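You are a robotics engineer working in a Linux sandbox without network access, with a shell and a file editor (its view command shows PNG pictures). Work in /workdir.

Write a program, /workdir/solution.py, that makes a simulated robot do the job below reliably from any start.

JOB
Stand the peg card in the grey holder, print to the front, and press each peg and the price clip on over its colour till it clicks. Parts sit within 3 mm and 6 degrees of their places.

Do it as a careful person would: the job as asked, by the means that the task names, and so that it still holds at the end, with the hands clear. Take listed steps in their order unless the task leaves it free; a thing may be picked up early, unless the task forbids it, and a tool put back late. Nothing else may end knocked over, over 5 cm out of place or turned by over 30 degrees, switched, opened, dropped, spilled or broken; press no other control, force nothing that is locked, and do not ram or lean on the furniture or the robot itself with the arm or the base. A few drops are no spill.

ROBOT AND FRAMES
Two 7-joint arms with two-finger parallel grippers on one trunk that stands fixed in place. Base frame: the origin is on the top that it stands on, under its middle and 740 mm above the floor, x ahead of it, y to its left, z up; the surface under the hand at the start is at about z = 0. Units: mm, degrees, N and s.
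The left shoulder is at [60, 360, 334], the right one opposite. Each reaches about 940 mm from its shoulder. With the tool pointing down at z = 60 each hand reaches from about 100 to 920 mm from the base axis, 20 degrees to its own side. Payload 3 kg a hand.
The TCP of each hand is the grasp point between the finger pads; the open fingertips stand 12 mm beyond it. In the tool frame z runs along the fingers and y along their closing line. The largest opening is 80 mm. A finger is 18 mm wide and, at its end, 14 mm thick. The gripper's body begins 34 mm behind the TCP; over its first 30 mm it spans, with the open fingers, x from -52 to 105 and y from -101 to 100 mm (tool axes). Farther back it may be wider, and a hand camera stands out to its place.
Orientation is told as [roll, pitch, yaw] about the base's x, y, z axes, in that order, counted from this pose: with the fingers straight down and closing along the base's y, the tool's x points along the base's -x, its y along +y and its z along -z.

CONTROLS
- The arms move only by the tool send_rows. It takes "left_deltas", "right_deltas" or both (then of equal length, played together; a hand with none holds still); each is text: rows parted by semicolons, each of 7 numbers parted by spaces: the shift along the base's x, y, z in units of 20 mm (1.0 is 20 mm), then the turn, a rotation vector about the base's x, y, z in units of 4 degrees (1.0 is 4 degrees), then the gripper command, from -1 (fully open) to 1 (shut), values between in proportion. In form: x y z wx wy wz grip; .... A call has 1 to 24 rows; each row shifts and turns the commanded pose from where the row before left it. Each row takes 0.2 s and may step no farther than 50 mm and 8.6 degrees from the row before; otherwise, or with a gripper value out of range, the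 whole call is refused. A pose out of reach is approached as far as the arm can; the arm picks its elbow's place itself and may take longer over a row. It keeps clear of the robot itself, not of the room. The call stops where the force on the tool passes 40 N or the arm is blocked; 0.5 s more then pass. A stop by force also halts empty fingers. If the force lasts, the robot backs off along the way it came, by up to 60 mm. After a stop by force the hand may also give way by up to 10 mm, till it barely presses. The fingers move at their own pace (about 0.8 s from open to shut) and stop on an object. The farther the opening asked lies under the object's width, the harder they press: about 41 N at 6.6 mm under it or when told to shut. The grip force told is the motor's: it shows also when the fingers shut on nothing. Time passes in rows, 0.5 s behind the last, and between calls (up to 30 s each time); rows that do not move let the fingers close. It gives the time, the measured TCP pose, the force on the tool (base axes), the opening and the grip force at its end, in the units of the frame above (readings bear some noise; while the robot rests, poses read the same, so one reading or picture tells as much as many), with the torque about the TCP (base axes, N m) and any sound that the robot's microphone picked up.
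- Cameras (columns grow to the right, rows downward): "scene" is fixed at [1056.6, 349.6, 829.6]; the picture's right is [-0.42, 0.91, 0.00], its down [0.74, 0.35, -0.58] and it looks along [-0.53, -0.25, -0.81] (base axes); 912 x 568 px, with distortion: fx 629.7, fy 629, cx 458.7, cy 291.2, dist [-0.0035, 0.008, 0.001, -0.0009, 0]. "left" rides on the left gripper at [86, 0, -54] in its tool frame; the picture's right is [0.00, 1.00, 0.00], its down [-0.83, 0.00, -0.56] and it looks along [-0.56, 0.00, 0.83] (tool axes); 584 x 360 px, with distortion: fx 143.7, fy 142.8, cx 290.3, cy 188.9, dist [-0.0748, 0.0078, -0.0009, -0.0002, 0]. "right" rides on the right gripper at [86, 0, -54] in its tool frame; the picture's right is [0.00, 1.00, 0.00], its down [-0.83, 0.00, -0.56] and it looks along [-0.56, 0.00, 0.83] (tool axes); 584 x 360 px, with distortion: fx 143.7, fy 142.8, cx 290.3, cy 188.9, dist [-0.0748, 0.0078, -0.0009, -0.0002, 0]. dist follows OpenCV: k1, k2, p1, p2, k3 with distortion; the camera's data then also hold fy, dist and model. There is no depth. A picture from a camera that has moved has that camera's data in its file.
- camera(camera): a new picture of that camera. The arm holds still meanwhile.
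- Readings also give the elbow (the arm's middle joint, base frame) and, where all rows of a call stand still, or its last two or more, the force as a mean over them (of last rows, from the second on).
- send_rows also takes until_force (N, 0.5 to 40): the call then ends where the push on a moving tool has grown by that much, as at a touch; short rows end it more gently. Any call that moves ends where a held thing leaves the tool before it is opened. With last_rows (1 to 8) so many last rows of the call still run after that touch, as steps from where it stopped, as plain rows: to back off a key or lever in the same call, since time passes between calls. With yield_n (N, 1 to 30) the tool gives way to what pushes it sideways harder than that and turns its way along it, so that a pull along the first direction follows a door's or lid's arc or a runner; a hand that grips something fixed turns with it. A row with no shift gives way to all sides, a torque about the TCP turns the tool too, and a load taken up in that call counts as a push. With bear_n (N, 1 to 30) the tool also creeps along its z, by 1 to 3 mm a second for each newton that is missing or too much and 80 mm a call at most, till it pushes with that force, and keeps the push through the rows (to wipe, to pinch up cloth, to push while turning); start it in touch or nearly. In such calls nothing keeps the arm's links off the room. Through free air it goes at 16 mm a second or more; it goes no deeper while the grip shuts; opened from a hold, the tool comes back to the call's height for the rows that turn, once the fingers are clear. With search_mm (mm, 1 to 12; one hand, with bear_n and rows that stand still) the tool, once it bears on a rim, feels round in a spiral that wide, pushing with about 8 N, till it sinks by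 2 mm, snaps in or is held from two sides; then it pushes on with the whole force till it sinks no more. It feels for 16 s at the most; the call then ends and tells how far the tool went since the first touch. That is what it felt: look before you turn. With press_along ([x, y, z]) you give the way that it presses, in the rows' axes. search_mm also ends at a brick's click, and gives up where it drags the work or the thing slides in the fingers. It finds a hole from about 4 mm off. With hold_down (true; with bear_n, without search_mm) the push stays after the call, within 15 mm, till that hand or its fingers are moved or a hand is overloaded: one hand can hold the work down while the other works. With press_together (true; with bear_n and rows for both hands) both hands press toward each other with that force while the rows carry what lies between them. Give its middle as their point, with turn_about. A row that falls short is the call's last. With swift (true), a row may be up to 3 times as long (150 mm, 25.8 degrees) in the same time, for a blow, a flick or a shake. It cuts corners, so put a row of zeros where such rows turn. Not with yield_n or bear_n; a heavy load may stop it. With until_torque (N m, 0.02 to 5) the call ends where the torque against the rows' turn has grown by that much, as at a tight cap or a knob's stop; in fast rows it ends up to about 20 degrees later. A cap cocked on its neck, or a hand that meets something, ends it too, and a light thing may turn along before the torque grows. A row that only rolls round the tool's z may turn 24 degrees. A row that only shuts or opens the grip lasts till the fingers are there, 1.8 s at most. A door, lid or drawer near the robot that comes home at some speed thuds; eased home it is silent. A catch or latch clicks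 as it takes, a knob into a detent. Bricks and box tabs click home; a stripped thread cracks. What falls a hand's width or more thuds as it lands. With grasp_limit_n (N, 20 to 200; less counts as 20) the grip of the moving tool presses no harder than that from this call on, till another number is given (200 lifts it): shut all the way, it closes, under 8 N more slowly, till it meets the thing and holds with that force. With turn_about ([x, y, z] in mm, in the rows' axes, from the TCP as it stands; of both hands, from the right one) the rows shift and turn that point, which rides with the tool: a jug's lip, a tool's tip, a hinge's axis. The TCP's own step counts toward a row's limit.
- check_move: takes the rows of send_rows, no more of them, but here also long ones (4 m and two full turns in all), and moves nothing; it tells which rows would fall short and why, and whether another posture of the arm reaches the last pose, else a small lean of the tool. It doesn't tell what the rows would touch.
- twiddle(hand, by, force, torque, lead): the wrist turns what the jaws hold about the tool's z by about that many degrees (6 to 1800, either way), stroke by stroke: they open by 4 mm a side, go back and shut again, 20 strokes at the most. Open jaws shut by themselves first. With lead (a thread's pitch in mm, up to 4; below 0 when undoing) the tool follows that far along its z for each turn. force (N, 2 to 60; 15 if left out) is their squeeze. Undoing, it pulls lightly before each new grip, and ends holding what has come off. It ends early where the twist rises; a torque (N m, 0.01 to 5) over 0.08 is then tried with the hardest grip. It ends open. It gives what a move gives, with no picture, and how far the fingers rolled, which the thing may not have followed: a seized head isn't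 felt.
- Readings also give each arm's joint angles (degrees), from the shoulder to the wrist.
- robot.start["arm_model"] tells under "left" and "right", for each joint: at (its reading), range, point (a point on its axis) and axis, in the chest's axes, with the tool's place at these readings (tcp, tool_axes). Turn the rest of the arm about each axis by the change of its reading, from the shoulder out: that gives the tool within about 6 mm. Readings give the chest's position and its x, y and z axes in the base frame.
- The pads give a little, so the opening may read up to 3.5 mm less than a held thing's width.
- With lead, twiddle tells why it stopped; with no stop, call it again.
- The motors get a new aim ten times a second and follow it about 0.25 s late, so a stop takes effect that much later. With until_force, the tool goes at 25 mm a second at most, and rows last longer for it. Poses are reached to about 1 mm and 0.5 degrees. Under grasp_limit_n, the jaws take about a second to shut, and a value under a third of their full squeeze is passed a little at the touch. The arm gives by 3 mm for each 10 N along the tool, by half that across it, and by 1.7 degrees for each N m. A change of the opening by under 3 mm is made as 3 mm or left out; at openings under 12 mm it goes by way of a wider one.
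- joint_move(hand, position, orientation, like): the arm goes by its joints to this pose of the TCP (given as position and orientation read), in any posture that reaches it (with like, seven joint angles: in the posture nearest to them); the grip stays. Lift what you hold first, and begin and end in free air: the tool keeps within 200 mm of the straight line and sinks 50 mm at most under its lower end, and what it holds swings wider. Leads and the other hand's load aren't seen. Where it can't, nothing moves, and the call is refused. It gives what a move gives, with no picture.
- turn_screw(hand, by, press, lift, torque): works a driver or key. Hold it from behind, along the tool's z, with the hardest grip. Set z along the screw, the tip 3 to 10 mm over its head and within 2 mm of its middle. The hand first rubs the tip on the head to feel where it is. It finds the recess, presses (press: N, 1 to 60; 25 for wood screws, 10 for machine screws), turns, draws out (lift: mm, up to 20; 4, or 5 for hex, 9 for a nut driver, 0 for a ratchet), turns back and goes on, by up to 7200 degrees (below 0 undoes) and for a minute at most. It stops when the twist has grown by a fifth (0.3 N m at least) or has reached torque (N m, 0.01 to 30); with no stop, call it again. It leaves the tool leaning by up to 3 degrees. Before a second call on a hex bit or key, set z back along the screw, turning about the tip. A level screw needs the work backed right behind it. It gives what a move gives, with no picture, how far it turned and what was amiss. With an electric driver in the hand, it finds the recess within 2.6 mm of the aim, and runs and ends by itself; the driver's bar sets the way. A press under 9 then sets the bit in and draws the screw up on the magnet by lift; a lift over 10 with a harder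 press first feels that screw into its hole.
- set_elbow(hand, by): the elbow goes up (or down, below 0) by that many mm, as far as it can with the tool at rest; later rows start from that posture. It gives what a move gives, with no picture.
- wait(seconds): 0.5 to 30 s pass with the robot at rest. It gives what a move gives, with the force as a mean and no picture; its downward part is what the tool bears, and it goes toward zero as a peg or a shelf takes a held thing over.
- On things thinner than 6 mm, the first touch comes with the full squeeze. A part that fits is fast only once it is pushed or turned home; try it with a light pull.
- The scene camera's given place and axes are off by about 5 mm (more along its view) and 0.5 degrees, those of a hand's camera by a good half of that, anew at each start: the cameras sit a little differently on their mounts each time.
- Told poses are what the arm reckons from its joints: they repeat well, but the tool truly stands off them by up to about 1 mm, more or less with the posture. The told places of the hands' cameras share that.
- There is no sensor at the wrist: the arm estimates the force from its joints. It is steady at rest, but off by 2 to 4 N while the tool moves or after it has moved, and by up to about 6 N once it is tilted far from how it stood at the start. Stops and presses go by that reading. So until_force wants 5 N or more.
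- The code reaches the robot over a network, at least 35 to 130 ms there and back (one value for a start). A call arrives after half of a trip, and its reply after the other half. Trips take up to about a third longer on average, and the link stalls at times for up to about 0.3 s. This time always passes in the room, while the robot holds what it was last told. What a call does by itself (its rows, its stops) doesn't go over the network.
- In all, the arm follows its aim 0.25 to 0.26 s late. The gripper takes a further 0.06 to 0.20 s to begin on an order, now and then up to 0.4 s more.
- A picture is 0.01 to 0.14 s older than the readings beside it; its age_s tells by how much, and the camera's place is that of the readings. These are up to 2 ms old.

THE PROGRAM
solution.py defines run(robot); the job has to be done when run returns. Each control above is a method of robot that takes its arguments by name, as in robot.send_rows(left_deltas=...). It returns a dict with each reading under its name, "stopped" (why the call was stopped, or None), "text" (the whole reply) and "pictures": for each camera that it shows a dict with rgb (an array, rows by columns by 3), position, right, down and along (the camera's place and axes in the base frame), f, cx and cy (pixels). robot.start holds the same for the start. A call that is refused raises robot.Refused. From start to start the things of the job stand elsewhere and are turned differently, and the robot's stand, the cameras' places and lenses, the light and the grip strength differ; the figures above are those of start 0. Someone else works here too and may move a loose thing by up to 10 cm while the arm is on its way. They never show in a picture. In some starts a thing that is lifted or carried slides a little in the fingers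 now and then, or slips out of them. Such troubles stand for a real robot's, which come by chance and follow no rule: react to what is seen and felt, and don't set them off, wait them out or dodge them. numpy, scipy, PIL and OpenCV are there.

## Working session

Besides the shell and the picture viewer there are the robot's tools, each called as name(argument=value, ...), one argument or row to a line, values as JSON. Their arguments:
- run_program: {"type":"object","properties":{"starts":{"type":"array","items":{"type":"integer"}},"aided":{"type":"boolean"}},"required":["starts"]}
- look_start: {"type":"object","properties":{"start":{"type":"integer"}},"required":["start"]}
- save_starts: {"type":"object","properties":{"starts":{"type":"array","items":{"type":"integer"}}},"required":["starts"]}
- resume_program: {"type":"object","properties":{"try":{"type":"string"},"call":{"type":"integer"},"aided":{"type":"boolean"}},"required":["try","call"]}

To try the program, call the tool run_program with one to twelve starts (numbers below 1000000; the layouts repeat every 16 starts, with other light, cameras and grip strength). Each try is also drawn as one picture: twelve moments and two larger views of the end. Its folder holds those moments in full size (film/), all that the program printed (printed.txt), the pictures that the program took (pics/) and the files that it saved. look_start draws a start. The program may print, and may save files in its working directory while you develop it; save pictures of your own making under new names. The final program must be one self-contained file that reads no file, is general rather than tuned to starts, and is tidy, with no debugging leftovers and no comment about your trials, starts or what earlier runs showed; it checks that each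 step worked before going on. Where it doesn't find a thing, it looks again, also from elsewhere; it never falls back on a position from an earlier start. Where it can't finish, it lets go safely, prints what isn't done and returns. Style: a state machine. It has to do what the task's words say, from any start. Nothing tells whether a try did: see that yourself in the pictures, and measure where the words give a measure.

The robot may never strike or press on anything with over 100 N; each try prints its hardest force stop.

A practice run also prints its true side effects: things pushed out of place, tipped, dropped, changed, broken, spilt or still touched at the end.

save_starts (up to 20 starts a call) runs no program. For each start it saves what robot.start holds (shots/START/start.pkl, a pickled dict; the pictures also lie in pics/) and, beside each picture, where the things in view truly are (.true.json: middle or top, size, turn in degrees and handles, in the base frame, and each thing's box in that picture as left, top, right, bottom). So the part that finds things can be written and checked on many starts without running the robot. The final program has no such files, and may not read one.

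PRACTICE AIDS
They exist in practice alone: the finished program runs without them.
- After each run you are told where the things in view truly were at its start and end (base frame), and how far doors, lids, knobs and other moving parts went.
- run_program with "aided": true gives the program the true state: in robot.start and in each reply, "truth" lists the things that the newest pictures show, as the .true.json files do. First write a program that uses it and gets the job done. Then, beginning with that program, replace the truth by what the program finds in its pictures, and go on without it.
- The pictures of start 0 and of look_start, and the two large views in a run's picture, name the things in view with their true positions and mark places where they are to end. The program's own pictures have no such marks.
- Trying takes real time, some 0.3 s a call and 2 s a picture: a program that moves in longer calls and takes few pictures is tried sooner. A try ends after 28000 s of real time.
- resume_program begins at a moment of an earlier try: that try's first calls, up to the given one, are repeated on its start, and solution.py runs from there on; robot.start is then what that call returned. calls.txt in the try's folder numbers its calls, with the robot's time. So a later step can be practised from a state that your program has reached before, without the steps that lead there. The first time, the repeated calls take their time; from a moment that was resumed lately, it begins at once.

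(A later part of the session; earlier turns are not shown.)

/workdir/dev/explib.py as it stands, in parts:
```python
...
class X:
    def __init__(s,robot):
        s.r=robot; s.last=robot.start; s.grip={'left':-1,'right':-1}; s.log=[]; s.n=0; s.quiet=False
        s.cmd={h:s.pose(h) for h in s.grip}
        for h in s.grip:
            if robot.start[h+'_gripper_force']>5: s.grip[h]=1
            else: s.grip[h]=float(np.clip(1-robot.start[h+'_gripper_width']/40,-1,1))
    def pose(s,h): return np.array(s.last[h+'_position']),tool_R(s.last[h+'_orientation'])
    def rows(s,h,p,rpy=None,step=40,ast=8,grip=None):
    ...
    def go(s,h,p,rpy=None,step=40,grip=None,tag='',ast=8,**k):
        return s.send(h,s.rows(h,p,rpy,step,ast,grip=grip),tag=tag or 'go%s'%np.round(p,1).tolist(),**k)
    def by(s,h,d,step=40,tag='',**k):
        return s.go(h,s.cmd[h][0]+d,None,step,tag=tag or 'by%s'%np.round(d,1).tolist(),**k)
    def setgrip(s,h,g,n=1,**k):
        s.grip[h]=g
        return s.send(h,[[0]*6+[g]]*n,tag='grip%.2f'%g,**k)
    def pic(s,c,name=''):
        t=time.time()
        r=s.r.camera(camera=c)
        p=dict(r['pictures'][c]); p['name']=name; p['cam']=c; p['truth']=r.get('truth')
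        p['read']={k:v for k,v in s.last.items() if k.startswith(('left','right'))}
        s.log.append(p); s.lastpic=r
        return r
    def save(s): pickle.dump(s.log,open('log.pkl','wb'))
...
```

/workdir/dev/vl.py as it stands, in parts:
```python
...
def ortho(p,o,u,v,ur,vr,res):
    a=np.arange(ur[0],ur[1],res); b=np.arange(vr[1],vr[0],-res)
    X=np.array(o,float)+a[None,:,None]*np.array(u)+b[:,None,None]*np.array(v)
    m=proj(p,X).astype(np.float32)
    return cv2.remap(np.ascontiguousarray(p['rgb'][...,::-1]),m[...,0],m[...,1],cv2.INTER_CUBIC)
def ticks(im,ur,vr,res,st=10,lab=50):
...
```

View /workdir/dev/c1.png

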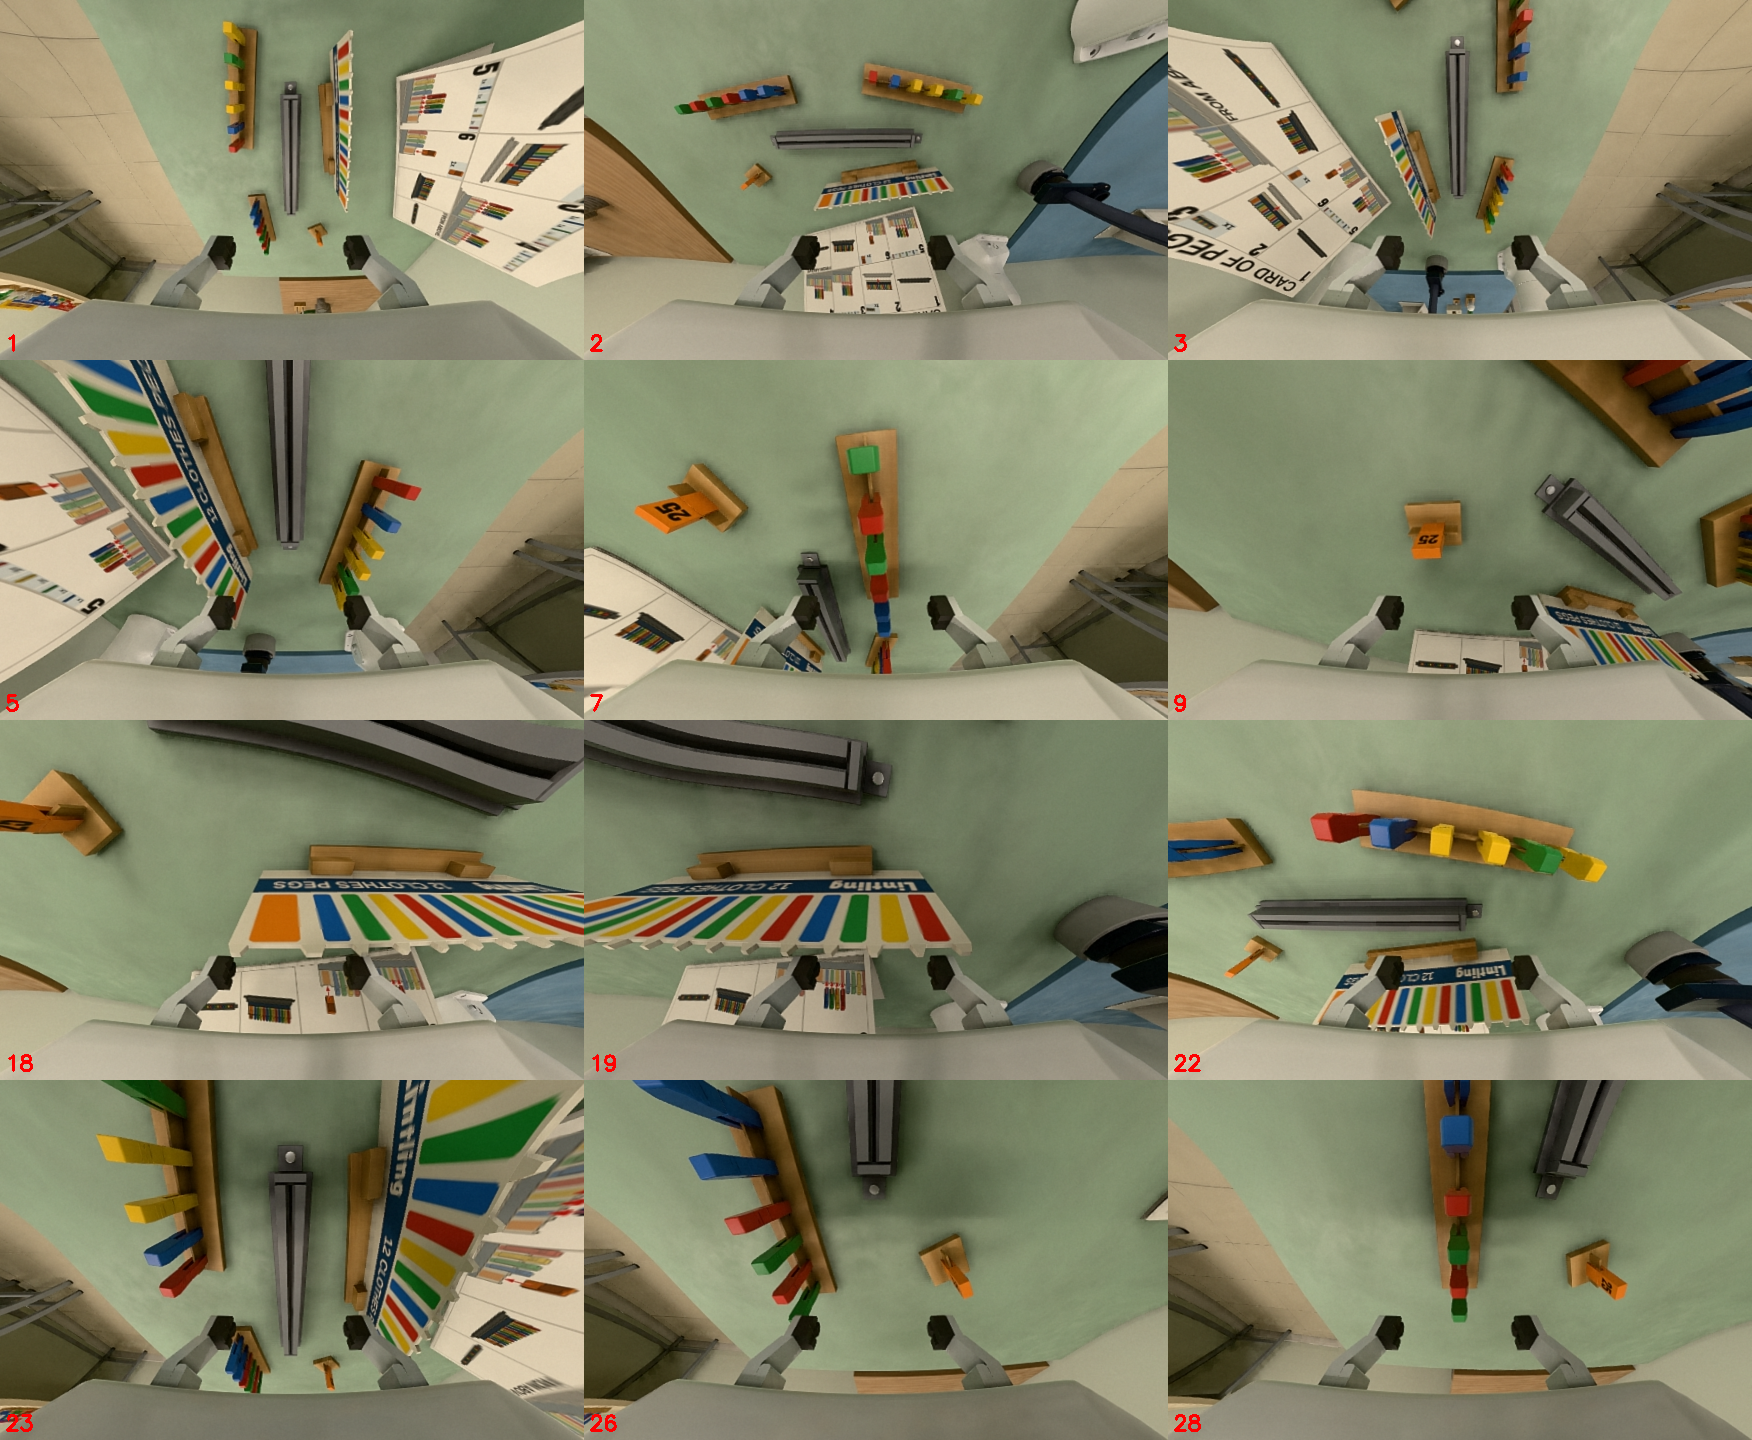

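```bash
cd /workdir/dev; cat > t.py <<'E'
from vl import *
L=pickle.load(open('../runs/003_start3/log.pkl','rb'))
a=np.radians(10)
def card(i,ur): return ticks(ortho(L[i],[466+1.5*np.sin(a),-2-1.5*np.cos(a),0],[np.cos(a),np.sin(a),0],[0,0,1],ur,(30,135),.2),ur,(30,135),.2,5,25)
top=np.hstack([card(19,(-160,-10)),card(18,(10,160))])
def cr(p,x,y,w,h,k): return cv2.resize(p['rgb'][y:y+h,x:x+w,::-1],None,fx=k,fy=k,interpolation=cv2.INTER_CUBIC)
L2=pickle.load(open('../runs/002_start3/log.pkl','rb'))
g=lambda im:np.clip(im*1.7,0,255).astype(np.uint8)
bot=np.hstack([g(cr(L[23],255,55,75,100,5)),g(cr(L2[3],400,15,110,100,5)),g(cr(L2[5],265,190,50,100,5)),g(cr(L[9],240,125,65,100,5))])
cv2.imwrite('c1.png',np.vstack([top,bot]))
E
python3 t.py
```

```text
(no output)
```

View /workdir/dev/c1.png

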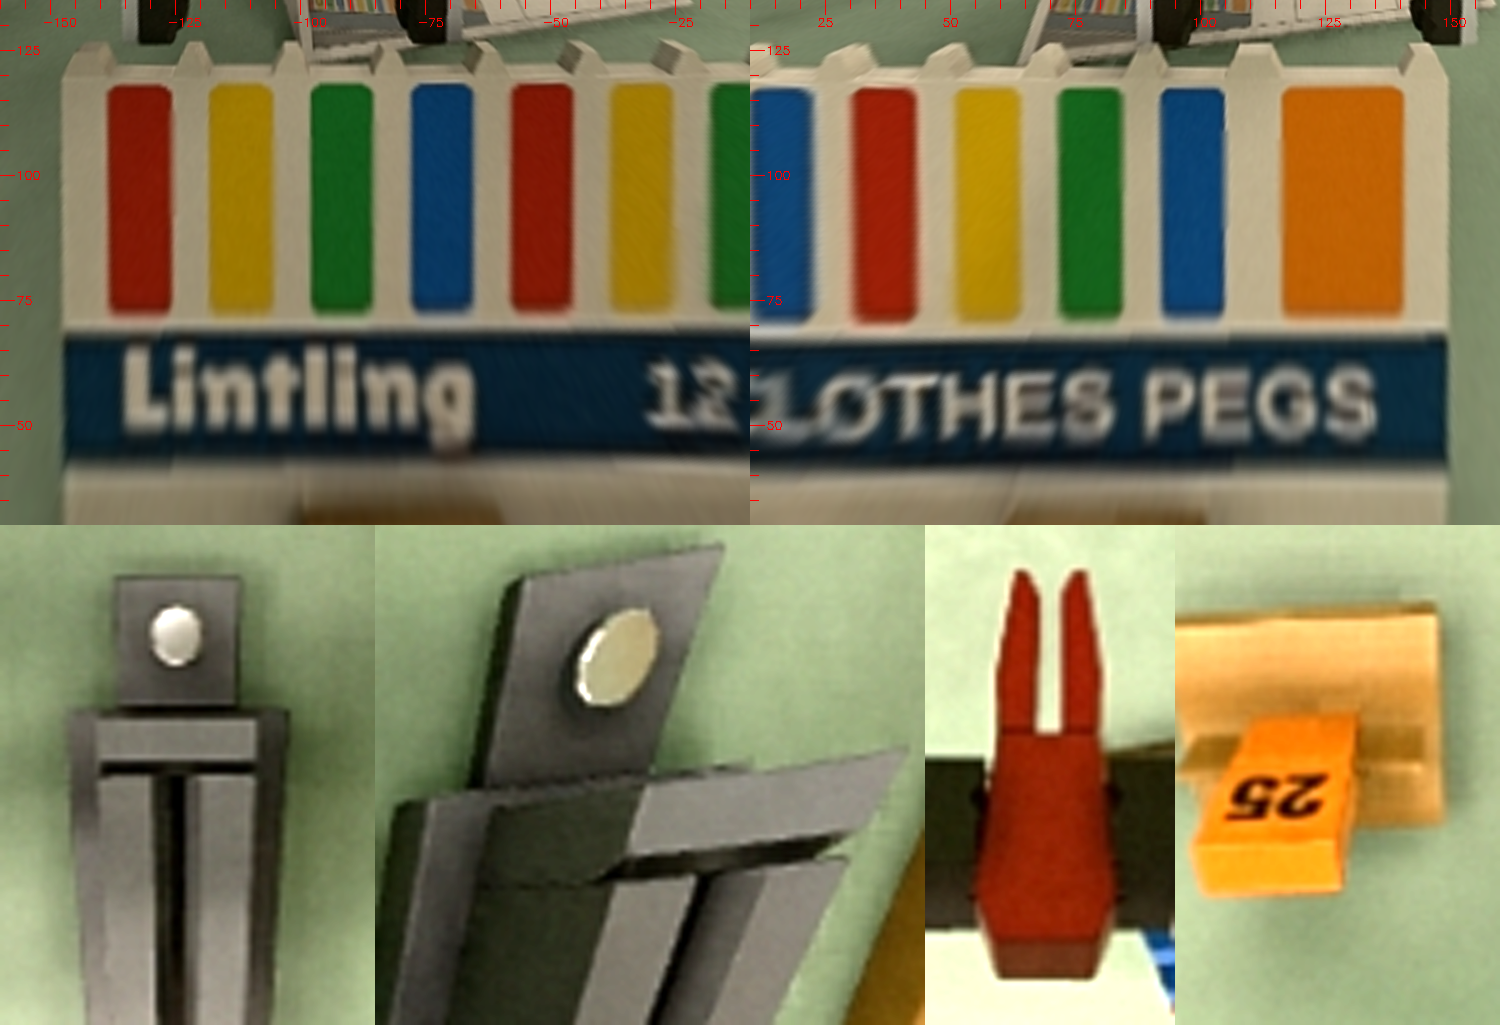

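```bash
mkdir -p /workdir/src; cd /workdir/dev; cat > fitlib0.py <<'E'
import numpy as np, cv2
from scipy.spatial.transform import Rotation
def pose(p=(0,0,0),yaw=0.,pitch=0.,roll=0.):
    T=np.eye(4); T[:3,:3]=Rotation.from_euler('xyz',[roll,pitch,yaw],degrees=True).as_matrix(); T[:3,3]=p; return T
def twist(v):
    T=np.eye(4); T[:3,:3]=Rotation.from_rotvec(v[3:],degrees=True).as_matrix(); T[:3,3]=v[:3]; return T
def untwist(T): return np.r_[T[:3,3],Rotation.from_matrix(T[:3,:3]).as_rotvec(degrees=True)]
def apply(T,P): return P@T[:3,:3].T+T[:3,3]
TONE={'red':(1,-1,0),'yellow':(.5,.5,-1),'green':(-.6,1,-.6),'blue':(-1,0,1),'orange':(1,0,-1),'wood':(1,-1,0),'grey':(.5,-1,.5),'light':(.3,.4,.3),'navy':(-.6,-.4,0),
 'bar red':(0,-.6,-.4),'bar yellow':(0,0,-1),'bar green':(-.5,0,-.5),'bar blue':(-.7,-.3,0),'bar orange':(0,-.2,-.8)}
class Pic:
    def __init__(s,d,name):
        s.name=name; s.rgb=d['rgb'].astype(np.float32); s.d=d
        s.told=np.eye(4); u,_,v=np.linalg.svd(np.array([d['right'],d['down'],d['along']]).T); s.told[:3,:3]=u@v; s.told[:3,3]=d['position']
        s.T=s.told.copy(); s.own=np.zeros(6)
        s.free=np.ones(s.rgb.shape[:2],np.uint8)
        if name!='scene':
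            s.free[296:]=0; w=d['read'][name+'_gripper_width']
            for sg in(-1,1):
                x0=291+sg*(w*.72-8); x1=291+sg*(w*.72+30); x2=291+sg*(w*.8+90)
                cv2.fillPoly(s.free,[np.array([[x0,230],[x1,230],[x2,300],[x0,300]],np.int32)],0)
    def project(s,X):
        p=s.d; c=(X-s.T[:3,3])@s.T[:3,:3]
        z=np.maximum(c[...,2],1e-3); x=c[...,0]/z; y=c[...,1]/z; r2=np.minimum(x*x+y*y,30)
        k1,k2,p1,p2,k3=p['dist']; g=1+r2*(k1+r2*(k2+r2*k3))
        return np.stack([p['f']*(x*g+2*p1*x*y+p2*(r2+2*x*x))+p['cx'],p['fy']*(y*g+p1*(r2+2*y*y)+2*p2*x*y)+p['cy']],-1)
    def sees(s,uv):
        h,w=s.free.shape; ok=(uv[:,0]>3)&(uv[:,0]<w-4)&(uv[:,1]>3)&(uv[:,1]<h-4)
        i=np.clip(uv,0,[w-1,h-1]).astype(int); return ok&(s.free[i[:,1],i[:,0]]>0)
class Shape:
    """edges: a,b,n1,n2,out,tone,outline"""
    def __init__(s): s.e=[]; s.solids=[]
    def mark(s,a,b,n,out,tone): s.e.append((a,b,n,n,out,TONE[tone],(0,0,0)))
    def prism(s,prof,lo,hi,tone,axes=(0,1,2),skip=()):
        prof=np.array(prof,float); c=prof.mean(0); n=len(prof)
        def P(t,q): r=np.zeros(3); r[list(axes)]=[t,*q]; return r
        N=[]
        for i in range(n):
            d=prof[(i+1)%n]-prof[i]; m=np.array([d[1],-d[0]])/np.hypot(*d); m*=np.sign(m@(prof[i]-c)); N.append(P(0,m))
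        pl=[np.r_[N[i],-N[i]@P(0,prof[i])] for i in range(n)]+[np.r_[P(-1,(0,0)),lo],np.r_[P(1,(0,0)),-hi]]
        s.solids.append(np.array(pl+[pl[0]]*(10-len(pl))))
        if tone is None: return
        for i in range(n):
            s.e.append((P(lo,prof[i]),P(hi,prof[i]),N[i-1],N[i],N[i-1]+N[i],TONE[tone],(1,1,1)))
            if i in skip: continue
            for t,sg in((lo,-1),(hi,1)): s.e.append((P(t,prof[i]),P(t,prof[(i+1)%n]),P(sg,(0,0)),N[i],P(sg,(0,0))+N[i],TONE[tone],(1,1,1)))
    def box(s,x,y,z,tone): s.prism([(y[0],z[0]),(y[1],z[0]),(y[1],z[1]),(y[0],z[1])],min(x),max(x),tone)
    def done(s,step,like=None):
        E=np.array(s.e,float); L=np.linalg.norm(E[:,1]-E[:,0],axis=1)
        s.cnt=cnt=np.round(L/step-.2).astype(int) if like is None else like.cnt
        i=np.repeat(np.arange(len(E)),cnt); f=np.concatenate([(np.arange(k)+.75)/(k+.5) for k in cnt])
        s.P=E[i,0]+f[:,None]*(E[i,1]-E[i,0]); s.t=(E[i,1]-E[i,0])/L[i,None]; s.n1,s.n2,s.out,s.tone=E[i,2],E[i,3],E[i,4],E[i,5]; s.outline=E[i,6,0]>0
        s.solids=np.array(s.solids); return s
def hits(planes,eye,P):
    a=planes[...,:3]@eye+planes[...,3]; b=planes[...,:3]@(P-eye).T
    b=np.where(np.abs(b)<1e-9,1e-9,b); t=-a[...,None]/b
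    tin=np.where(b<0,t,0).max(1); tout=np.where(b>0,t,np.inf).min(1)
    return np.where(tin<tout,tin,np.inf).min(0)
class Thing:
    def __init__(s,name,shape,T,sig): s.name=name; s.shape=shape; s.T=T; s.sig=np.array(sig,float)
    def hit(s,eye,P):
        I=np.linalg.inv(s.T); return hits(s.shape.solids,apply(I,eye),apply(I,P))
def measure(pic,th,allth,reach):
    sh=th.shape; R=th.T[:3,:3]; eye=pic.T[:3,3]; P=apply(th.T,sh.P); v=eye-P; dist=np.linalg.norm(v,axis=1); v/=dist[:,None]
    f1=np.sum(sh.n1@R.T*v,1); f2=np.sum(sh.n2@R.T*v,1); uv=pic.project(P)
    ok=np.where(sh.outline,f1*f2<0,f1>.15)&pic.sees(uv)
    i=np.flatnonzero(ok); P,v,uv,dist=P[i],v[i],uv[i],dist[i]
    if len(i)<3: return None
    t=sh.t[i]@R.T; out=np.cross(t,v); out/=np.linalg.norm(out,axis=1)[:,None]+1e-9; out*=np.sign(np.sum(out*(sh.out[i]@R.T),1))[:,None]
    ok=~sh.outline[i]|np.isinf(th.hit(eye,P+.7*out))
    for o in allth:
        for sg in ((0,) if o is th else(-1.5,1.5)): ok&=o.hit(eye,P+sg*out)>1-1/dist
    i,P,uv,t,out=i[ok],P[ok],uv[ok],t[ok],out[ok]
    if len(i)<3: return None
    J=np.stack([pic.project(P+.1*e)-uv for e in np.eye(3)],-1)*10
    t2=np.einsum('nij,nj->ni',J,t); tl=np.linalg.norm(t2,axis=1); t2/=tl[:,None]; n=t2[:,::-1]*[1,-1]
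    g=np.einsum('ni,nij->nj',n,J); sc=np.sum(g*out,1); n*=np.sign(sc)[:,None]; g*=np.sign(sc)[:,None]; sc=np.abs(sc)
    rp=np.clip(reach*sc,1.5,12); k=np.linspace(-1,1,25); off=rp[:,None]*k
    def at(o):
        r=0
        for a in(-1,0,1):
            m=(uv[:,None]+o[...,None]*n[:,None]+a*t2[:,None]).astype(np.float32)
            r=r+np.einsum('nkc,nc->nk',cv2.remap(pic.rgb,m[...,0],m[...,1],cv2.INTER_CUBIC,borderMode=cv2.BORDER_REPLICATE),sh.tone[i])/3
        return r
    D=at(off-.8)-at(off+.8)
    pk=(D[:,1:-1]>=D[:,:-2])&(D[:,1:-1]>D[:,2:]); S=np.where(pk,D[:,1:-1]*np.exp(-.7*k[1:-1]**2),0); j=S.argmax(1)+1; r=np.arange(len(j))
    a,b,c=D[r,j-1],D[r,j],D[r,j+1]; d=off[r,j]+rp/12*.5*(a-c)/np.minimum(a-2*b+c,-1e-6)
    w=np.where(S.max(1)>4,b**2/(b**2+15**2),0)*np.minimum(1,tl*2); d=np.where(w>0,d,0)
    return dict(i=i,P=P,uv=uv,n=n,g=g,d=d,w=w,rp=rp)
E
cat > dims.py <<'E'
from fitlib0 import *
import pickle,sys
D=dict(b0=-134,bp=21,bw=13,bz0=60,bz1=107.5,ox=128,ow=25,nz0=29,nz1=56,
 hb=160,hbw=21,hbz=6,jw=14.5,jz=30,ch=4.5,wx0=154,wx1=160,wz=30,tx=184,tw=12,tz=3,jx=151.5,
 pw=6,p0=3.5,p1=6,z1=25,p2=6.5,z2=30,p3=8.5,z3=60,p4=6,ztop=68,slot=1.6,zs=34, cw=12,ct=5.5,cz=52,ct0=5.5)
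COL=['red','yellow','green','blue']
def card(d,like=None):
    s=Shape(); y=-1.5; n=(0,-1,0)
    for x,w,c in [(d['b0']+d['bp']*i,d['bw']/2,COL[i%4]) for i in range(12)]+[(d['ox'],d['ow']/2,'orange')]:
        for sg in(-1,1): s.mark((x+sg*w,y,d['bz0']+2),(x+sg*w,y,d['bz1']-2),n,(sg,0,0),'bar '+c)
        for z,sg in((d['bz0'],-1),(d['bz1'],1)): s.mark((x-w+2,y,z),(x+w-2,y,z),n,(0,0,sg),'bar '+c)
    for z,sg in((d['nz0'],-1),(d['nz1'],1)): s.mark((-148,y,z),(148,y,z),n,(0,0,sg),'navy')
    for sg in(-1,1):
        for k in(-1,1): s.e.append(((sg*150,k*1.5,60),(sg*150,k*1.5,108),(sg,0,0),(0,k,0),(sg,k,0),TONE['light'],(1,1,1)))
    s.box((-150,150),(-1.5,1.5),(0,113),None)
    return s.done(7,like)
def holder(d,like=None):
    s=Shape(); up=(0,0,1)
    s.box((-d['hb'],d['hb']),(-d['hbw'],d['hbw']),(0,d['hbz']),'grey')
    for sg in(-1,1):
        s.box((sg*d['hb'],sg*d['tx']),(-d['tw'],d['tw']),(0,d['tz']),'grey')
        s.box((-d['jx'],d['jx']),(sg*d['ch'],sg*d['jw']),(d['hbz'],d['jz']),'grey')
        s.box((sg*d['wx0'],sg*d['wx1']),(-d['jw'],d['jw']),(d['hbz'],d['wz']),'grey')
        s.mark((-150,sg*d['ch'],d['jz']),(150,sg*d['ch'],d['jz']),up,(0,-sg,0),'light')
        s.mark((-150,sg*d['jw'],d['jz']),(150,sg*d['jw'],d['jz']),(0,sg*.93,.37),(0,sg,0),'light')
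        s.mark((sg*d['wx0'],-13,d['wz']),(sg*d['wx0'],13,d['wz']),(-sg*.7,0,.7),(-sg,0,0),'light')
        s.mark((sg*d['wx1'],-13,d['wz']),(sg*d['wx1'],13,d['wz']),(sg,0,0),(sg,0,0),'light')
        for k in(-1,1): s.mark((sg*d['jx'],k*5,d['jz']),(sg*d['jx'],k*14,d['jz']),(-sg*.7,0,.7),(sg,0,0),'light')
    return s.done(5,like)
def peg(c):
    def f(d,like=None):
        s=Shape(); w=d['pw']
        s.prism([(-d['p2'],d['z2']),(d['p2'],d['z2']),(d['p3'],d['z3']),(d['p4'],d['ztop']),(-d['p4'],d['ztop']),(-d['p3'],d['z3'])],-w,w,c,skip=(0,))
        s.prism([(-d['p0'],0),(d['p0'],0),(d['p1'],d['z1']),(d['p2'],d['z2']),(-d['p2'],d['z2']),(-d['p1'],d['z1'])],-w,w,c,skip=(0,3))
        return s.done(4,like)
    return f
def clip(d,like=None):
    s=Shape(); s.prism([(-d['ct0'],0),(d['ct0'],0),(d['ct'],d['cz']),(-d['ct'],d['cz'])],-d['cw'],d['cw'],'orange',skip=(0,)); return s.done(4,like)
def run(path,hpose,freed,D,its):
    L=pickle.load(open(path,'rb')); pics=[Pic(p,p['cam']) for p in L if p['cam']!='scene']
    ths=[]; sig=[3,3,0,0,0,3]
    for t in L[0]['truth']:
        f={'peg card':card,'price clip':clip}.get(t['name']) or (peg(t['name'].split()[0]) if t['name'].endswith(' peg') else None)
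        if f: th=Thing(t['name'],f(D),pose(t['centre'][:2]+[t['foot_top_z'][0]],t['yaw']),[3,3,0,1,0,3] if f is card else sig); th.f=f; ths.append(th)
    th=Thing('holder',holder(D),hpose,sig); th.f=holder; ths.append(th)
    for t in ths: t.T0=t.T.copy()
    mount=np.zeros(6); D0=dict(D); intr=np.zeros(2)
    for it,reach in enumerate(its):
        nd=len(freed); o1=6; o2=o1+6*len(ths); o3=o2+6*len(pics); n=o3+nd+2
        H=np.zeros((n,n)); b=np.zeros(n); res=[]
        for k,t in enumerate(ths):
            t.dP=np.stack([(t.f({**D,q:D[q]+.01},t.shape).P-t.shape.P)*100 for q in freed],-1)
        M=[]
        for pi,p in enumerate(pics):
            p.T=p.told@twist(mount+p.own)
            for k,t in enumerate(ths):
                m=measure(p,t,ths,reach)
                if m is None: continue
                M.append((pi,m))
                def tw(T): g=m['g']@T[:3,:3]; return np.hstack([g,np.radians(np.cross((m['P']-T[:3,3])@T[:3,:3],g))])
                A=np.hstack([-tw(p.T),tw(t.T),-tw(p.T),np.einsum('nj,njq->nq',m['g']@t.T[:3,:3],t.dP[m['i']]),m['n']])
                idx=np.r_[0:6,o1+6*k:o1+6*k+6,o2+6*pi:o2+6*pi+6,o3:n]
                w=m['w']/(1+(m['d']/(.3*m['rp']))**2)/.5**2
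                H[np.ix_(idx,idx)]+=A.T@(A*w[:,None]); b[idx]+=A.T@(w*m['d']); res.append(m['d'][m['w']>.3])
        sg=np.concatenate([[3,3,3,.3,.3,.3]]+[t.sig for t in ths]+[[.3,.3,.3,.05,.05,.05]]*len(pics)+[[2 if it>2 else 0]*nd,[1,1]]); sg=np.maximum(sg,1e-4)
        cur=np.concatenate([mount]+[untwist(np.linalg.inv(t.T0)@t.T) for t in ths]+[p.own for p in pics]+[[D[q]-D0[q] for q in freed],intr])
        x=np.linalg.solve(H+np.diag(1/sg**2),b-cur/sg**2)
        mount+=x[:6]; intr+=x[-2:]
        for k,t in enumerate(ths): t.T=t.T@twist(x[o1+6*k:o1+6*k+6])
        for k,p in enumerate(pics): p.own+=x[o2+6*k:o2+6*k+6]; p.d['cx']+=x[-2]; p.d['cy']+=x[-1]
        for q,v in zip(freed,x[o3:]): D[q]+=v
        for t in ths: t.shape=t.f(D)
        print(it,reach,'med',np.median(np.abs(np.concatenate(res))).round(3),mount.round(2),intr.round(2))
    print({k:round(float(v),2) for k,v in D.items()})
    for t in ths: print(t.name,untwist(np.linalg.inv(t.T0)@t.T).round(2))
    print('own',np.std([p.own for p in pics],0).round(2))
    return pics,ths,M
if __name__=='__main__':
    np.set_printoptions(suppress=True)
    pics,ths,M=run('../runs/003_start3/log.pkl',pose((550,-99,0),0),[k for k in D if k not in('slot','zs','z2')],D,[6,4,4,4,3,3,3,2,2,1.5,1.5,1.5])
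    pickle.dump(([p.T for p in pics],[(t.name,t.T) for t in ths],M),open('fit3.pkl','wb'))
E
time python3 dims.py
```

```text
0 6 med 1.144 [ 0.16 -2.4  -0.88 -0.17 -0.19  0.23] [-0.31 -0.49]
1 4 med 0.428 [ 0.13 -2.73 -0.97 -0.15 -0.27  0.28] [-0.56 -0.65]
2 4 med 0.377 [ 0.09 -2.77 -0.96 -0.1  -0.31  0.29] [-0.68 -0.72]
3 4 med 0.363 [ 0.15 -3.21  1.48  0.22 -0.32  0.2 ] [-0.6 -0.5]
4 3 med 0.155 [ 0.16 -3.31  1.85  0.24 -0.33  0.19] [-0.6  -0.41]
5 3 med 0.143 [ 0.17 -3.36  1.97  0.24 -0.33  0.19] [-0.6 -0.4]
6 3 med 0.143 [ 0.17 -3.38  2.01  0.25 -0.33  0.19] [-0.59 -0.41]
7 2 med 0.142 [ 0.16 -3.38  2.    0.26 -0.33  0.19] [-0.6  -0.45]
8 2 med 0.138 [ 0.15 -3.35  1.96  0.26 -0.33  0.19] [-0.61 -0.46]
9 1.5 med 0.136 [ 0.15 -3.34  1.93  0.26 -0.33  0.19] [-0.61 -0.46]
10 1.5 med 0.135 [ 0.14 -3.31  1.9   0.26 -0.33  0.19] [-0.62 -0.47]
11 1.5 med 0.135 [ 0.14 -3.31  1.89  0.26 -0.33  0.19] [-0.62 -0.47]
{'b0': -133.83, 'bp': 21.0, 'bw': 13.01, 'bz0': 54.73, 'bz1': 102.87, 'ox': 128.03, 'ow': 25.28, 'nz0': 23.51, 'nz1': 50.98, 'hb': 161.33, 'hbw': 21.56, 'hbz': 7.85, 'jw': 13.73, 'jz': 29.24, 'ch': 4.12, 'wx0': 153.4, 'wx1': 159.84, 'wz': 29.23, 'tx': 183.73, 'tw': 11.72, 'tz': 3.03, 'jx': 150.88, 'pw': 5.71, 'p0': 6.7, 'p1': 8.36, 'z1': 27.91, 'p2': 7.15, 'z2': 30.0, 'p3': 8.09, 'z3': 60.62, 'p4': 6.06, 'ztop': 66.91, 'slot': 1.6, 'zs': 34.0, 'cw': 11.71, 'ct': 5.03, 'cz': 51.25, 'ct0': 5.33}
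peg card [ 0.52  0.31  0.    0.1   0.   -0.01]
red peg [-0.22  0.2  -0.   -0.   -0.   -0.31]
yellow peg [-0.01  0.34 -0.    0.    0.   -1.31]
green peg [-0.2  -0.28  0.    0.    0.    0.28]
blue peg [ 0.18  0.02 -0.   -0.    0.   -0.05]
red peg [-0.21  0.01 -0.    0.   -0.    0.82]
yellow peg [-0.32  0.56  0.    0.    0.   -0.34]
green peg [ 0.63 -0.14 -0.    0.    0.    0.2 ]
blue peg [ 0.35 -0.34  0.   -0.   -0.    0.03]
red peg [ 0.17  0.36  0.    0.   -0.    1.32]
yellow peg [ 0.11  0.24  0.    0.    0.   -0.51]
green peg [-0.4   0.37 -0.    0.    0.    0.39]
blue peg [ 0.26 -0.07 -0.    0.    0.   -0.45]
price clip [-0.24  0.06 -0.    0.   -0.   -0.19]
holder [ 0.12 -0.71  0.    0.   -0.    0.04]
own [0.12 0.13 0.13 0.02 0.02 0.02]
real	0m12.755s
user	0m20.310s
sys	0m0.156s
```

```bash
cd /workdir; cat > dev/e3.py <<'E'
def run(robot):
    x=X(robot); h='right'; x.quiet=True
    x.go('left',[400,330,450])
    x.go(h,[466.3,-1.7,170],[0,0,10],grip=0.1); x.pic(h)
    x.go(h,[466.3,-1.7,98],[0,0,10],step=10); x.pic(h)
    x.quiet=False
    x.setgrip(h,1); x.pic(h)
    x.by(h,[0,0,35],step=4); x.pic(h)
    x.go(h,[550.1,-99.7,133],[0,0,0],step=12,ast=2); x.pic(h); x.pic('scene')
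    x.by(h,[0,0,-15],step=3,until_force=8)
    x.by(h,[0,0,-12],step=2,until_force=8)
    x.by(h,[0,0,-15],step=2,until_force=8)
    r=x.by(h,[0,0,-8],step=1,until_force=20); x.pic(h)
    x.setgrip(h,0.1)
    x.quiet=True
    x.by(h,[0,0,100]); x.pic(h)
    for (px,py,yaw,z),bx in [((480.8,-214.8,-9,68),-134),((303,-186.7,-9,68),-113+2),((773.8,-192.3,5,68),-92)]:
        x.quiet=True
        x.go(h,[px,py,200],[0,0,yaw])
        x.go(h,[px,py,z],[0,0,yaw],step=15)
        x.setgrip(h,1)
        x.by(h,[0,0,30],step=5)
        x.go(h,[px,py,220],[0,0,yaw])
        x.go(h,[550.1+bx,-99.7,220],[0,0,0])
        x.go(h,[550.1+bx,-99.7,180],[0,0,0],step=10); x.pic(h)
        x.quiet=False
        if bx==-134:
            for i in range(20):
                r=x.by(h,[0,0,-8 if i<3 else -2],step=2)
                if r[h+'_ft_force'][2]>28 or r['stopped']: break
        else:
            r=x.by(h,[0,0,-55],step=3,until_force=10)
            r=x.by(h,[0,0,-15],step=1,until_force=30); print(r['text'])
        x.pic(h)
        x.setgrip(h,0.1)
        x.quiet=True
        x.go(h,[550.1+bx,-99.7,200],step=15); r=x.pic(h)
        print([(t['name'],t['centre'],t['yaw'],t['tilt']) for t in r['truth'] if t['centre'][2]>55 and t['name']!='leaflet'])
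    x.go(h,[450,-100,170],[0,0,90],grip=-1); x.pic(h)
    x.save()
E
cat dev/explib.py dev/e3.py > solution.py
```

```text
(no output)
```

run_program(
  starts=[3],
  aided=true,
)

```text
start 3: the program ran to its end; ended at 111 s after 82 calls; force stops 0; side effects: none; picture: runs/004_start3/film.png
truly, at the start (base frame, mm): peg card middle [466.0, -2.0, 65.0], turned 10.0 degrees; red peg middle [481.0, -215.0, 46.0], turned -9.0 degrees; yellow peg middle [303.0, -187.0, 46.0], turned -9.0 degrees; green peg middle [774.0, -192.0, 46.0], turned 5.0 degrees; blue peg middle [702.0, -199.0, 46.0], turned 5.0 degrees; red peg middle [810.0, -189.0, 46.0], turned 5.0 degrees; yellow peg middle [410.0, -204.0, 46.0], turned -9.0 degrees; green peg middle [338.0, -192.0, 46.0], turned -9.0 degrees; blue peg middle [666.0, -202.0, 46.0], turned 5.0 degrees; red peg middle [738.0, -196.0, 46.0], turned 5.0 degrees; yellow peg middle [374.0, -198.0, 46.0], turned -9.0 degrees; green peg middle [846.0, -186.0, 46.0], turned 5.0 degrees; blue peg middle [445.0, -209.0, 46.0], turned -9.0 degrees; price clip middle [812.0, -3.0, 38.0], turned 32.0 degrees; card rest middle [466.0, -2.0, 14.0], turned 10.0 degrees; leaflet middle [517.0, 276.0, 133.0], turned 20.0 degrees
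truly, at the end (base frame, mm): peg card middle [551.0, -100.0, 63.0], turned 0.0 degrees; red peg middle [417.0, -100.0, 109.0], turned 0.0 degrees; yellow peg middle [438.0, -100.0, 109.0], turned 0.0 degrees; green peg middle [460.0, -100.0, 117.0], turned 0.0 degrees; blue peg middle [702.0, -199.0, 46.0], turned 5.0 degrees; red peg middle [810.0, -189.0, 46.0], turned 5.0 degrees; yellow peg middle [410.0, -204.0, 46.0], turned -9.0 degrees; green peg middle [338.0, -192.0, 46.0], turned -9.0 degrees; blue peg middle [666.0, -202.0, 46.0], turned 5.0 degrees; red peg middle [738.0, -196.0, 46.0], turned 5.0 degrees; yellow peg middle [374.0, -198.0, 46.0], turned -9.0 degrees; green peg middle [846.0, -186.0, 46.0], turned 5.0 degrees; blue peg middle [445.0, -209.0, 46.0], turned -9.0 degrees; price clip middle [812.0, -3.0, 38.0], turned 32.0 degrees; card rest middle [466.0, -2.0, 14.0], turned 10.0 degrees; peg rail middle [392.0, -201.0, 15.0], turned -9.0 degrees
ripper_force: 0.1
left_joint angles: [18.1, -40.4, -9.5, 137.8, -6.3, 82.3, 11.6]
left_elbow: [-72.1, 417.0, 627.0]
right_position: [438.1, -99.2, 129.6]
right_orientation: [0.2, 0.1, -0.2]
right_ft_force: [0.3, -0.4, 2.2]
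right_wrist_torque: [0.32, 0.1, -0.14]
right_gripper_width: 16.8
right_gripper_force: 26.9
right_joint angles: [4.1, 7.9, 29.4, 145.4, -7.7, 27.9, 40.2]
right_elbow: [170.9, -311.9, 637.0]
right joints allow a turn about the tool's z of: [80.0, -280.0]
chest position: [0.0, 0.0, 333.9]
chest axes: [[1.0, 0.0, 0.0001], [0.0, 1.0, 0.0], [-0.0001, 0.0, 1.0]]
heard: snap
stopped in row 14 (right hand): the force on the tool changed by as much as was asked; the commanded pose now lies on the row's line, as far along as the tool got
grip0.10 t=81.5 r [439.0, -99.5, 129.4] [0.2, 0.1, -0.2] F [0.7, -0.6, -0.3] T [0.15, -0.03, -0.19] w 35.7 0.0   (1.0s)
[('peg card', [551.0, -100.0, 63.0], 0.0, 0), ('red peg', [418.0, -100.0, 109.0], 0.0, 0), ('yellow peg', [439.0, -100.0, 109.0], 0.0, 0)]
by[0, 0, -55] t=100.2 r [459.2, -99.9, 145.3] [0.0, 0.1, 0.4] F [1.2, 0.6, -0.6] T [0.0, 0.12, -0.11] w 16.8 27.0 stopped in row 15 (right hand): the force on the tool changed by as much as was asked; the commanded pose now lies on the row's line, as far along as   (4.0s)
by[0, 0, -15] t=103.9 r [460.4, -99.4, 138.2] [0.0, -0.4, 0.3] F [0.3, -1.2, 17.2] T [0.04, -0.19, -0.1] w 16.8 26.3   (4.4s)
time_s: 103.9
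left_position: [399.7, 329.9, 450.3]
left_orientation: [0.0, 0.0, 0.0]
left_ft_force: [-0.8, -0.1, -0.5]
left_wrist_torque: [0.07, -0.13, 0.09]
left_gripper_width: 80.0
left_gripper_force: 0.1
left_joint angles: [18.0, -40.4, -9.5, 137.8, -6.3, 82.3, 11.6]
left_elbow: [-72.1, 417.0, 627.0]
right_position: [460.4, -99.4, 138.2]
right_orientation: [0.0, -0.4, 0.3]
right_ft_force: [0.3, -1.2, 17.2]
right_wrist_torque: [0.04, -0.19, -0.1]
right_gripper_width: 16.8
right_gripper_force: 26.3
right_joint angles: [6.4, 8.8, 25.8, 142.0, -8.0, 30.0, 38.6]
right_elbow: [177.0, -310.9, 634.8]
right joints allow a turn about the tool's z of: [80.0, -280.0]
chest position: [-0.1, 0.0, 333.9]
chest axes: [[1.0, 0.0, 0.0002], [0.0, 1.0, -0.0001], [-0.0002, 0.0001, 1.0]]
grip0.10 t=105.5 r [460.5, -99.7, 138.2] [0.0, -0.3, 0.3] F [1.0, -0.2, 0.1] T [0.19, -0.03, -0.04] w 35.7 0.1   (1.5s)
[('peg card', [551.0, -100.0, 63.0], 0.0, 0), ('red peg', [417.0, -100.0, 109.0], 0.0, 0), ('yellow peg', [438.0, -100.0, 109.0], 0.0, 0), ('green peg', [460.0, -100.0, 117.0], 0.0, 1)]
```

```bash
cd /workdir; grep -v '^left_\|^right_\|^chest' runs/004_start3/printed.txt | sed 's/ T \[[^]]*\]//' | cut -c1-260
```

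```text
grip1.00 t=9.2 r [465.8, -1.5, 97.3] [0.1, 0.0, 9.9] F [1.2, 1.7, 1.9] w 2.7 26.7   (1.4s)
by[0, 0, 35] t=11.8 r [466.0, -1.7, 132.9] [0.1, 0.1, 9.9] F [1.1, 0.1, -2.9] w 2.9 27.1   (3.5s)
go[550.1, -99.7, 133.0] t=14.8 r [549.2, -99.6, 132.6] [0.1, -0.1, 0.2] F [0.0, 1.4, -2.4] w 2.9 27.2   (4.0s)
by[0, 0, -15] t=16.7 r [549.4, -99.5, 117.4] [0.1, -0.1, 0.2] F [0.5, 0.0, 1.2] w 2.9 26.8   (2.3s)
by[0, 0, -12] t=18.6 r [549.5, -99.8, 105.6] [0.1, -0.1, 0.1] F [1.2, 1.4, -0.5] w 2.9 27.5   (2.6s)
by[0, 0, -15] t=20.9 r [549.8, -99.5, 95.4] [0.1, -0.2, 0.0] F [0.9, -1.3, 0.6] w 2.9 26.8 stopped in row 8 (right hand): the force on the tool changed by as much as was asked; the commanded pose now lies on the row's line, as far along as t  (3.1s)
by[0, 0, -8] t=23.5 r [549.5, -99.2, 95.4] [0.0, -0.1, 0.0] F [1.5, -1.1, 1.1] w 2.9 27.2 stopped in row 8 (right hand): the force on the tool changed by as much as was asked; the commanded pose now lies on the row's line, as far along as t  (3.4s)
grip0.10 t=24.9 r [549.5, -99.3, 95.3] [0.0, -0.1, 0.0] F [1.0, -0.5, 0.8] w 35.9 0.0   (1.1s)
by[0, 0, -8] t=39.4 r [416.1, -99.8, 171.6] [0.2, 0.2, 0.0] F [1.0, 0.7, 1.6] w 16.8 27.4   (1.2s)
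by[0, 0, -8] t=40.8 r [415.9, -99.5, 163.5] [0.2, 0.2, 0.0] F [0.0, -0.1, 2.5] w 16.8 26.9   (1.3s)
by[0, 0, -8] t=42.3 r [415.8, -99.8, 155.1] [0.2, 0.3, 0.0] F [1.2, 0.9, 1.1] w 16.8 27.0   (1.3s)
by[0, 0, -2] t=43.1 r [416.0, -99.8, 154.1] [0.3, 0.2, 0.0] F [0.7, 0.8, 3.1] w 16.8 26.9   (0.8s)
by[0, 0, -2] t=44.0 r [416.4, -99.6, 153.1] [0.3, 0.2, 0.0] F [-0.1, 0.9, 5.5] w 16.8 27.0   (1.1s)
by[0, 0, -2] t=44.8 r [416.6, -99.8, 151.3] [0.3, 0.2, 0.0] F [-0.1, 1.6, 4.6] w 16.8 27.2   (0.8s)
by[0, 0, -2] t=45.7 r [416.5, -99.4, 149.4] [0.3, 0.3, 0.0] F [-0.5, 0.5, 4.9] w 16.8 27.1   (0.8s)
by[0, 0, -2] t=46.5 r [416.4, -99.3, 147.8] [0.3, 0.1, -0.1] F [2.1, 0.4, 4.7] w 16.8 26.9   (0.8s)
by[0, 0, -2] t=47.3 r [416.5, -99.6, 146.1] [0.2, 0.3, -0.1] F [-0.1, 0.1, 8.1] w 16.8 27.2   (0.8s)
by[0, 0, -2] t=48.2 r [416.6, -99.7, 145.6] [0.3, 0.2, 0.0] F [-0.7, -0.4, 11.1] w 16.8 26.7   (0.8s)
by[0, 0, -2] t=49.0 r [416.5, -99.1, 145.1] [0.3, 0.0, 0.0] F [0.0, -0.3, 13.9] w 16.8 27.8   (1.1s)
by[0, 0, -2] t=49.8 r [417.0, -99.1, 143.7] [0.3, 0.2, 0.0] F [-1.5, -1.1, 16.2] w 16.8 27.1   (0.8s)
by[0, 0, -2] t=50.7 r [417.2, -99.0, 141.7] [0.3, 0.0, 0.0] F [-0.1, -0.9, 17.0] w 16.8 26.9   (0.9s)
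by[0, 0, -2] t=51.5 r [417.2, -99.1, 139.5] [0.3, 0.0, 0.0] F [0.3, -0.7, 16.4] w 16.8 26.9   (0.9s)
by[0, 0, -2] t=52.4 r [417.4, -98.7, 137.2] [0.3, 0.0, -0.1] F [0.5, -1.5, 16.7] w 16.8 27.1   (0.8s)
by[0, 0, -2] t=53.2 r [417.4, -98.8, 135.3] [0.3, 0.0, -0.1] F [1.0, -1.6, 17.3] w 16.8 27.2   (0.8s)
by[0, 0, -2] t=54.0 r [417.3, -98.8, 133.7] [0.3, 0.0, -0.1] F [1.2, -1.3, 18.3] w 16.8 27.5   (1.1s)
by[0, 0, -2] t=54.9 r [417.4, -98.7, 131.5] [0.1, -0.4, -0.1] F [2.7, -1.2, 15.3] w 16.8 25.9   (0.8s)
by[0, 0, -2] t=55.7 r [417.5, -98.7, 130.9] [0.1, -0.4, 0.0] F [0.4, -1.3, 18.6] w 16.8 27.0  {'heard': 'snap'} (0.8s)
by[0, 0, -2] t=56.6 r [417.2, -98.3, 130.1] [0.0, -0.5, -0.1] F [-2.4, -1.7, 22.4] w 16.8 26.6   (0.9s)
grip0.10 t=58.3 r [416.8, -98.4, 129.8] [0.0, -0.5, -0.1] F [1.4, -0.1, -0.2] w 35.7 0.0   (1.4s)
[('peg card', [550.0, -99.0, 63.0], 0.0, 1), ('red peg', [417.0, -99.0, 109.0], 0.0, 1)]
by[0, 0, -55] t=76.9 r [438.4, -100.0, 131.8] [0.3, 0.0, -0.2] F [1.0, 1.3, -0.5] w 16.8 26.8 stopped in row 19 (right hand): the force on the tool changed by as much as was asked; the commanded pose now lies on the row's line, as far along as   (4.7s)
by[0, 0, -15] t=80.3 r [438.1, -99.2, 129.6] [0.2, 0.1, -0.2] F [0.3, -0.4, 2.2] w 16.8 26.9 stopped in row 14 (right hand): the force on the tool changed by as much as was asked; the commanded pose now lies on the row's line, as far along as  {'heard': 'snap'
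time_s: 80.3
right joints allow a turn about the tool's z of: [80.0, -280.0]
heard: snap
stopped in row 14 (right hand): the force on the tool changed by as much as was asked; the commanded pose now lies on the row's line, as far along as the tool got
grip0.10 t=81.5 r [439.0, -99.5, 129.4] [0.2, 0.1, -0.2] F [0.7, -0.6, -0.3] w 35.7 0.0   (1.0s)
[('peg card', [551.0, -100.0, 63.0], 0.0, 0), ('red peg', [418.0, -100.0, 109.0], 0.0, 0), ('yellow peg', [439.0, -100.0, 109.0], 0.0, 0)]
by[0, 0, -55] t=100.2 r [459.2, -99.9, 145.3] [0.0, 0.1, 0.4] F [1.2, 0.6, -0.6] w 16.8 27.0 stopped in row 15 (right hand): the force on the tool changed by as much as was asked; the commanded pose now lies on the row's line, as far along as   (4.0s)
by[0, 0, -15] t=103.9 r [460.4, -99.4, 138.2] [0.0, -0.4, 0.3] F [0.3, -1.2, 17.2] w 16.8 26.3   (4.4s)
time_s: 103.9
right joints allow a turn about the tool's z of: [80.0, -280.0]
grip0.10 t=105.5 r [460.5, -99.7, 138.2] [0.0, -0.3, 0.3] F [1.0, -0.2, 0.1] w 35.7 0.1   (1.5s)
[('peg card', [551.0, -100.0, 63.0], 0.0, 0), ('red peg', [417.0, -100.0, 109.0], 0.0, 0), ('yellow peg', [438.0, -100.0, 109.0], 0.0, 0), ('green peg', [460.0, -100.0, 117.0], 0.0, 1)]
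```

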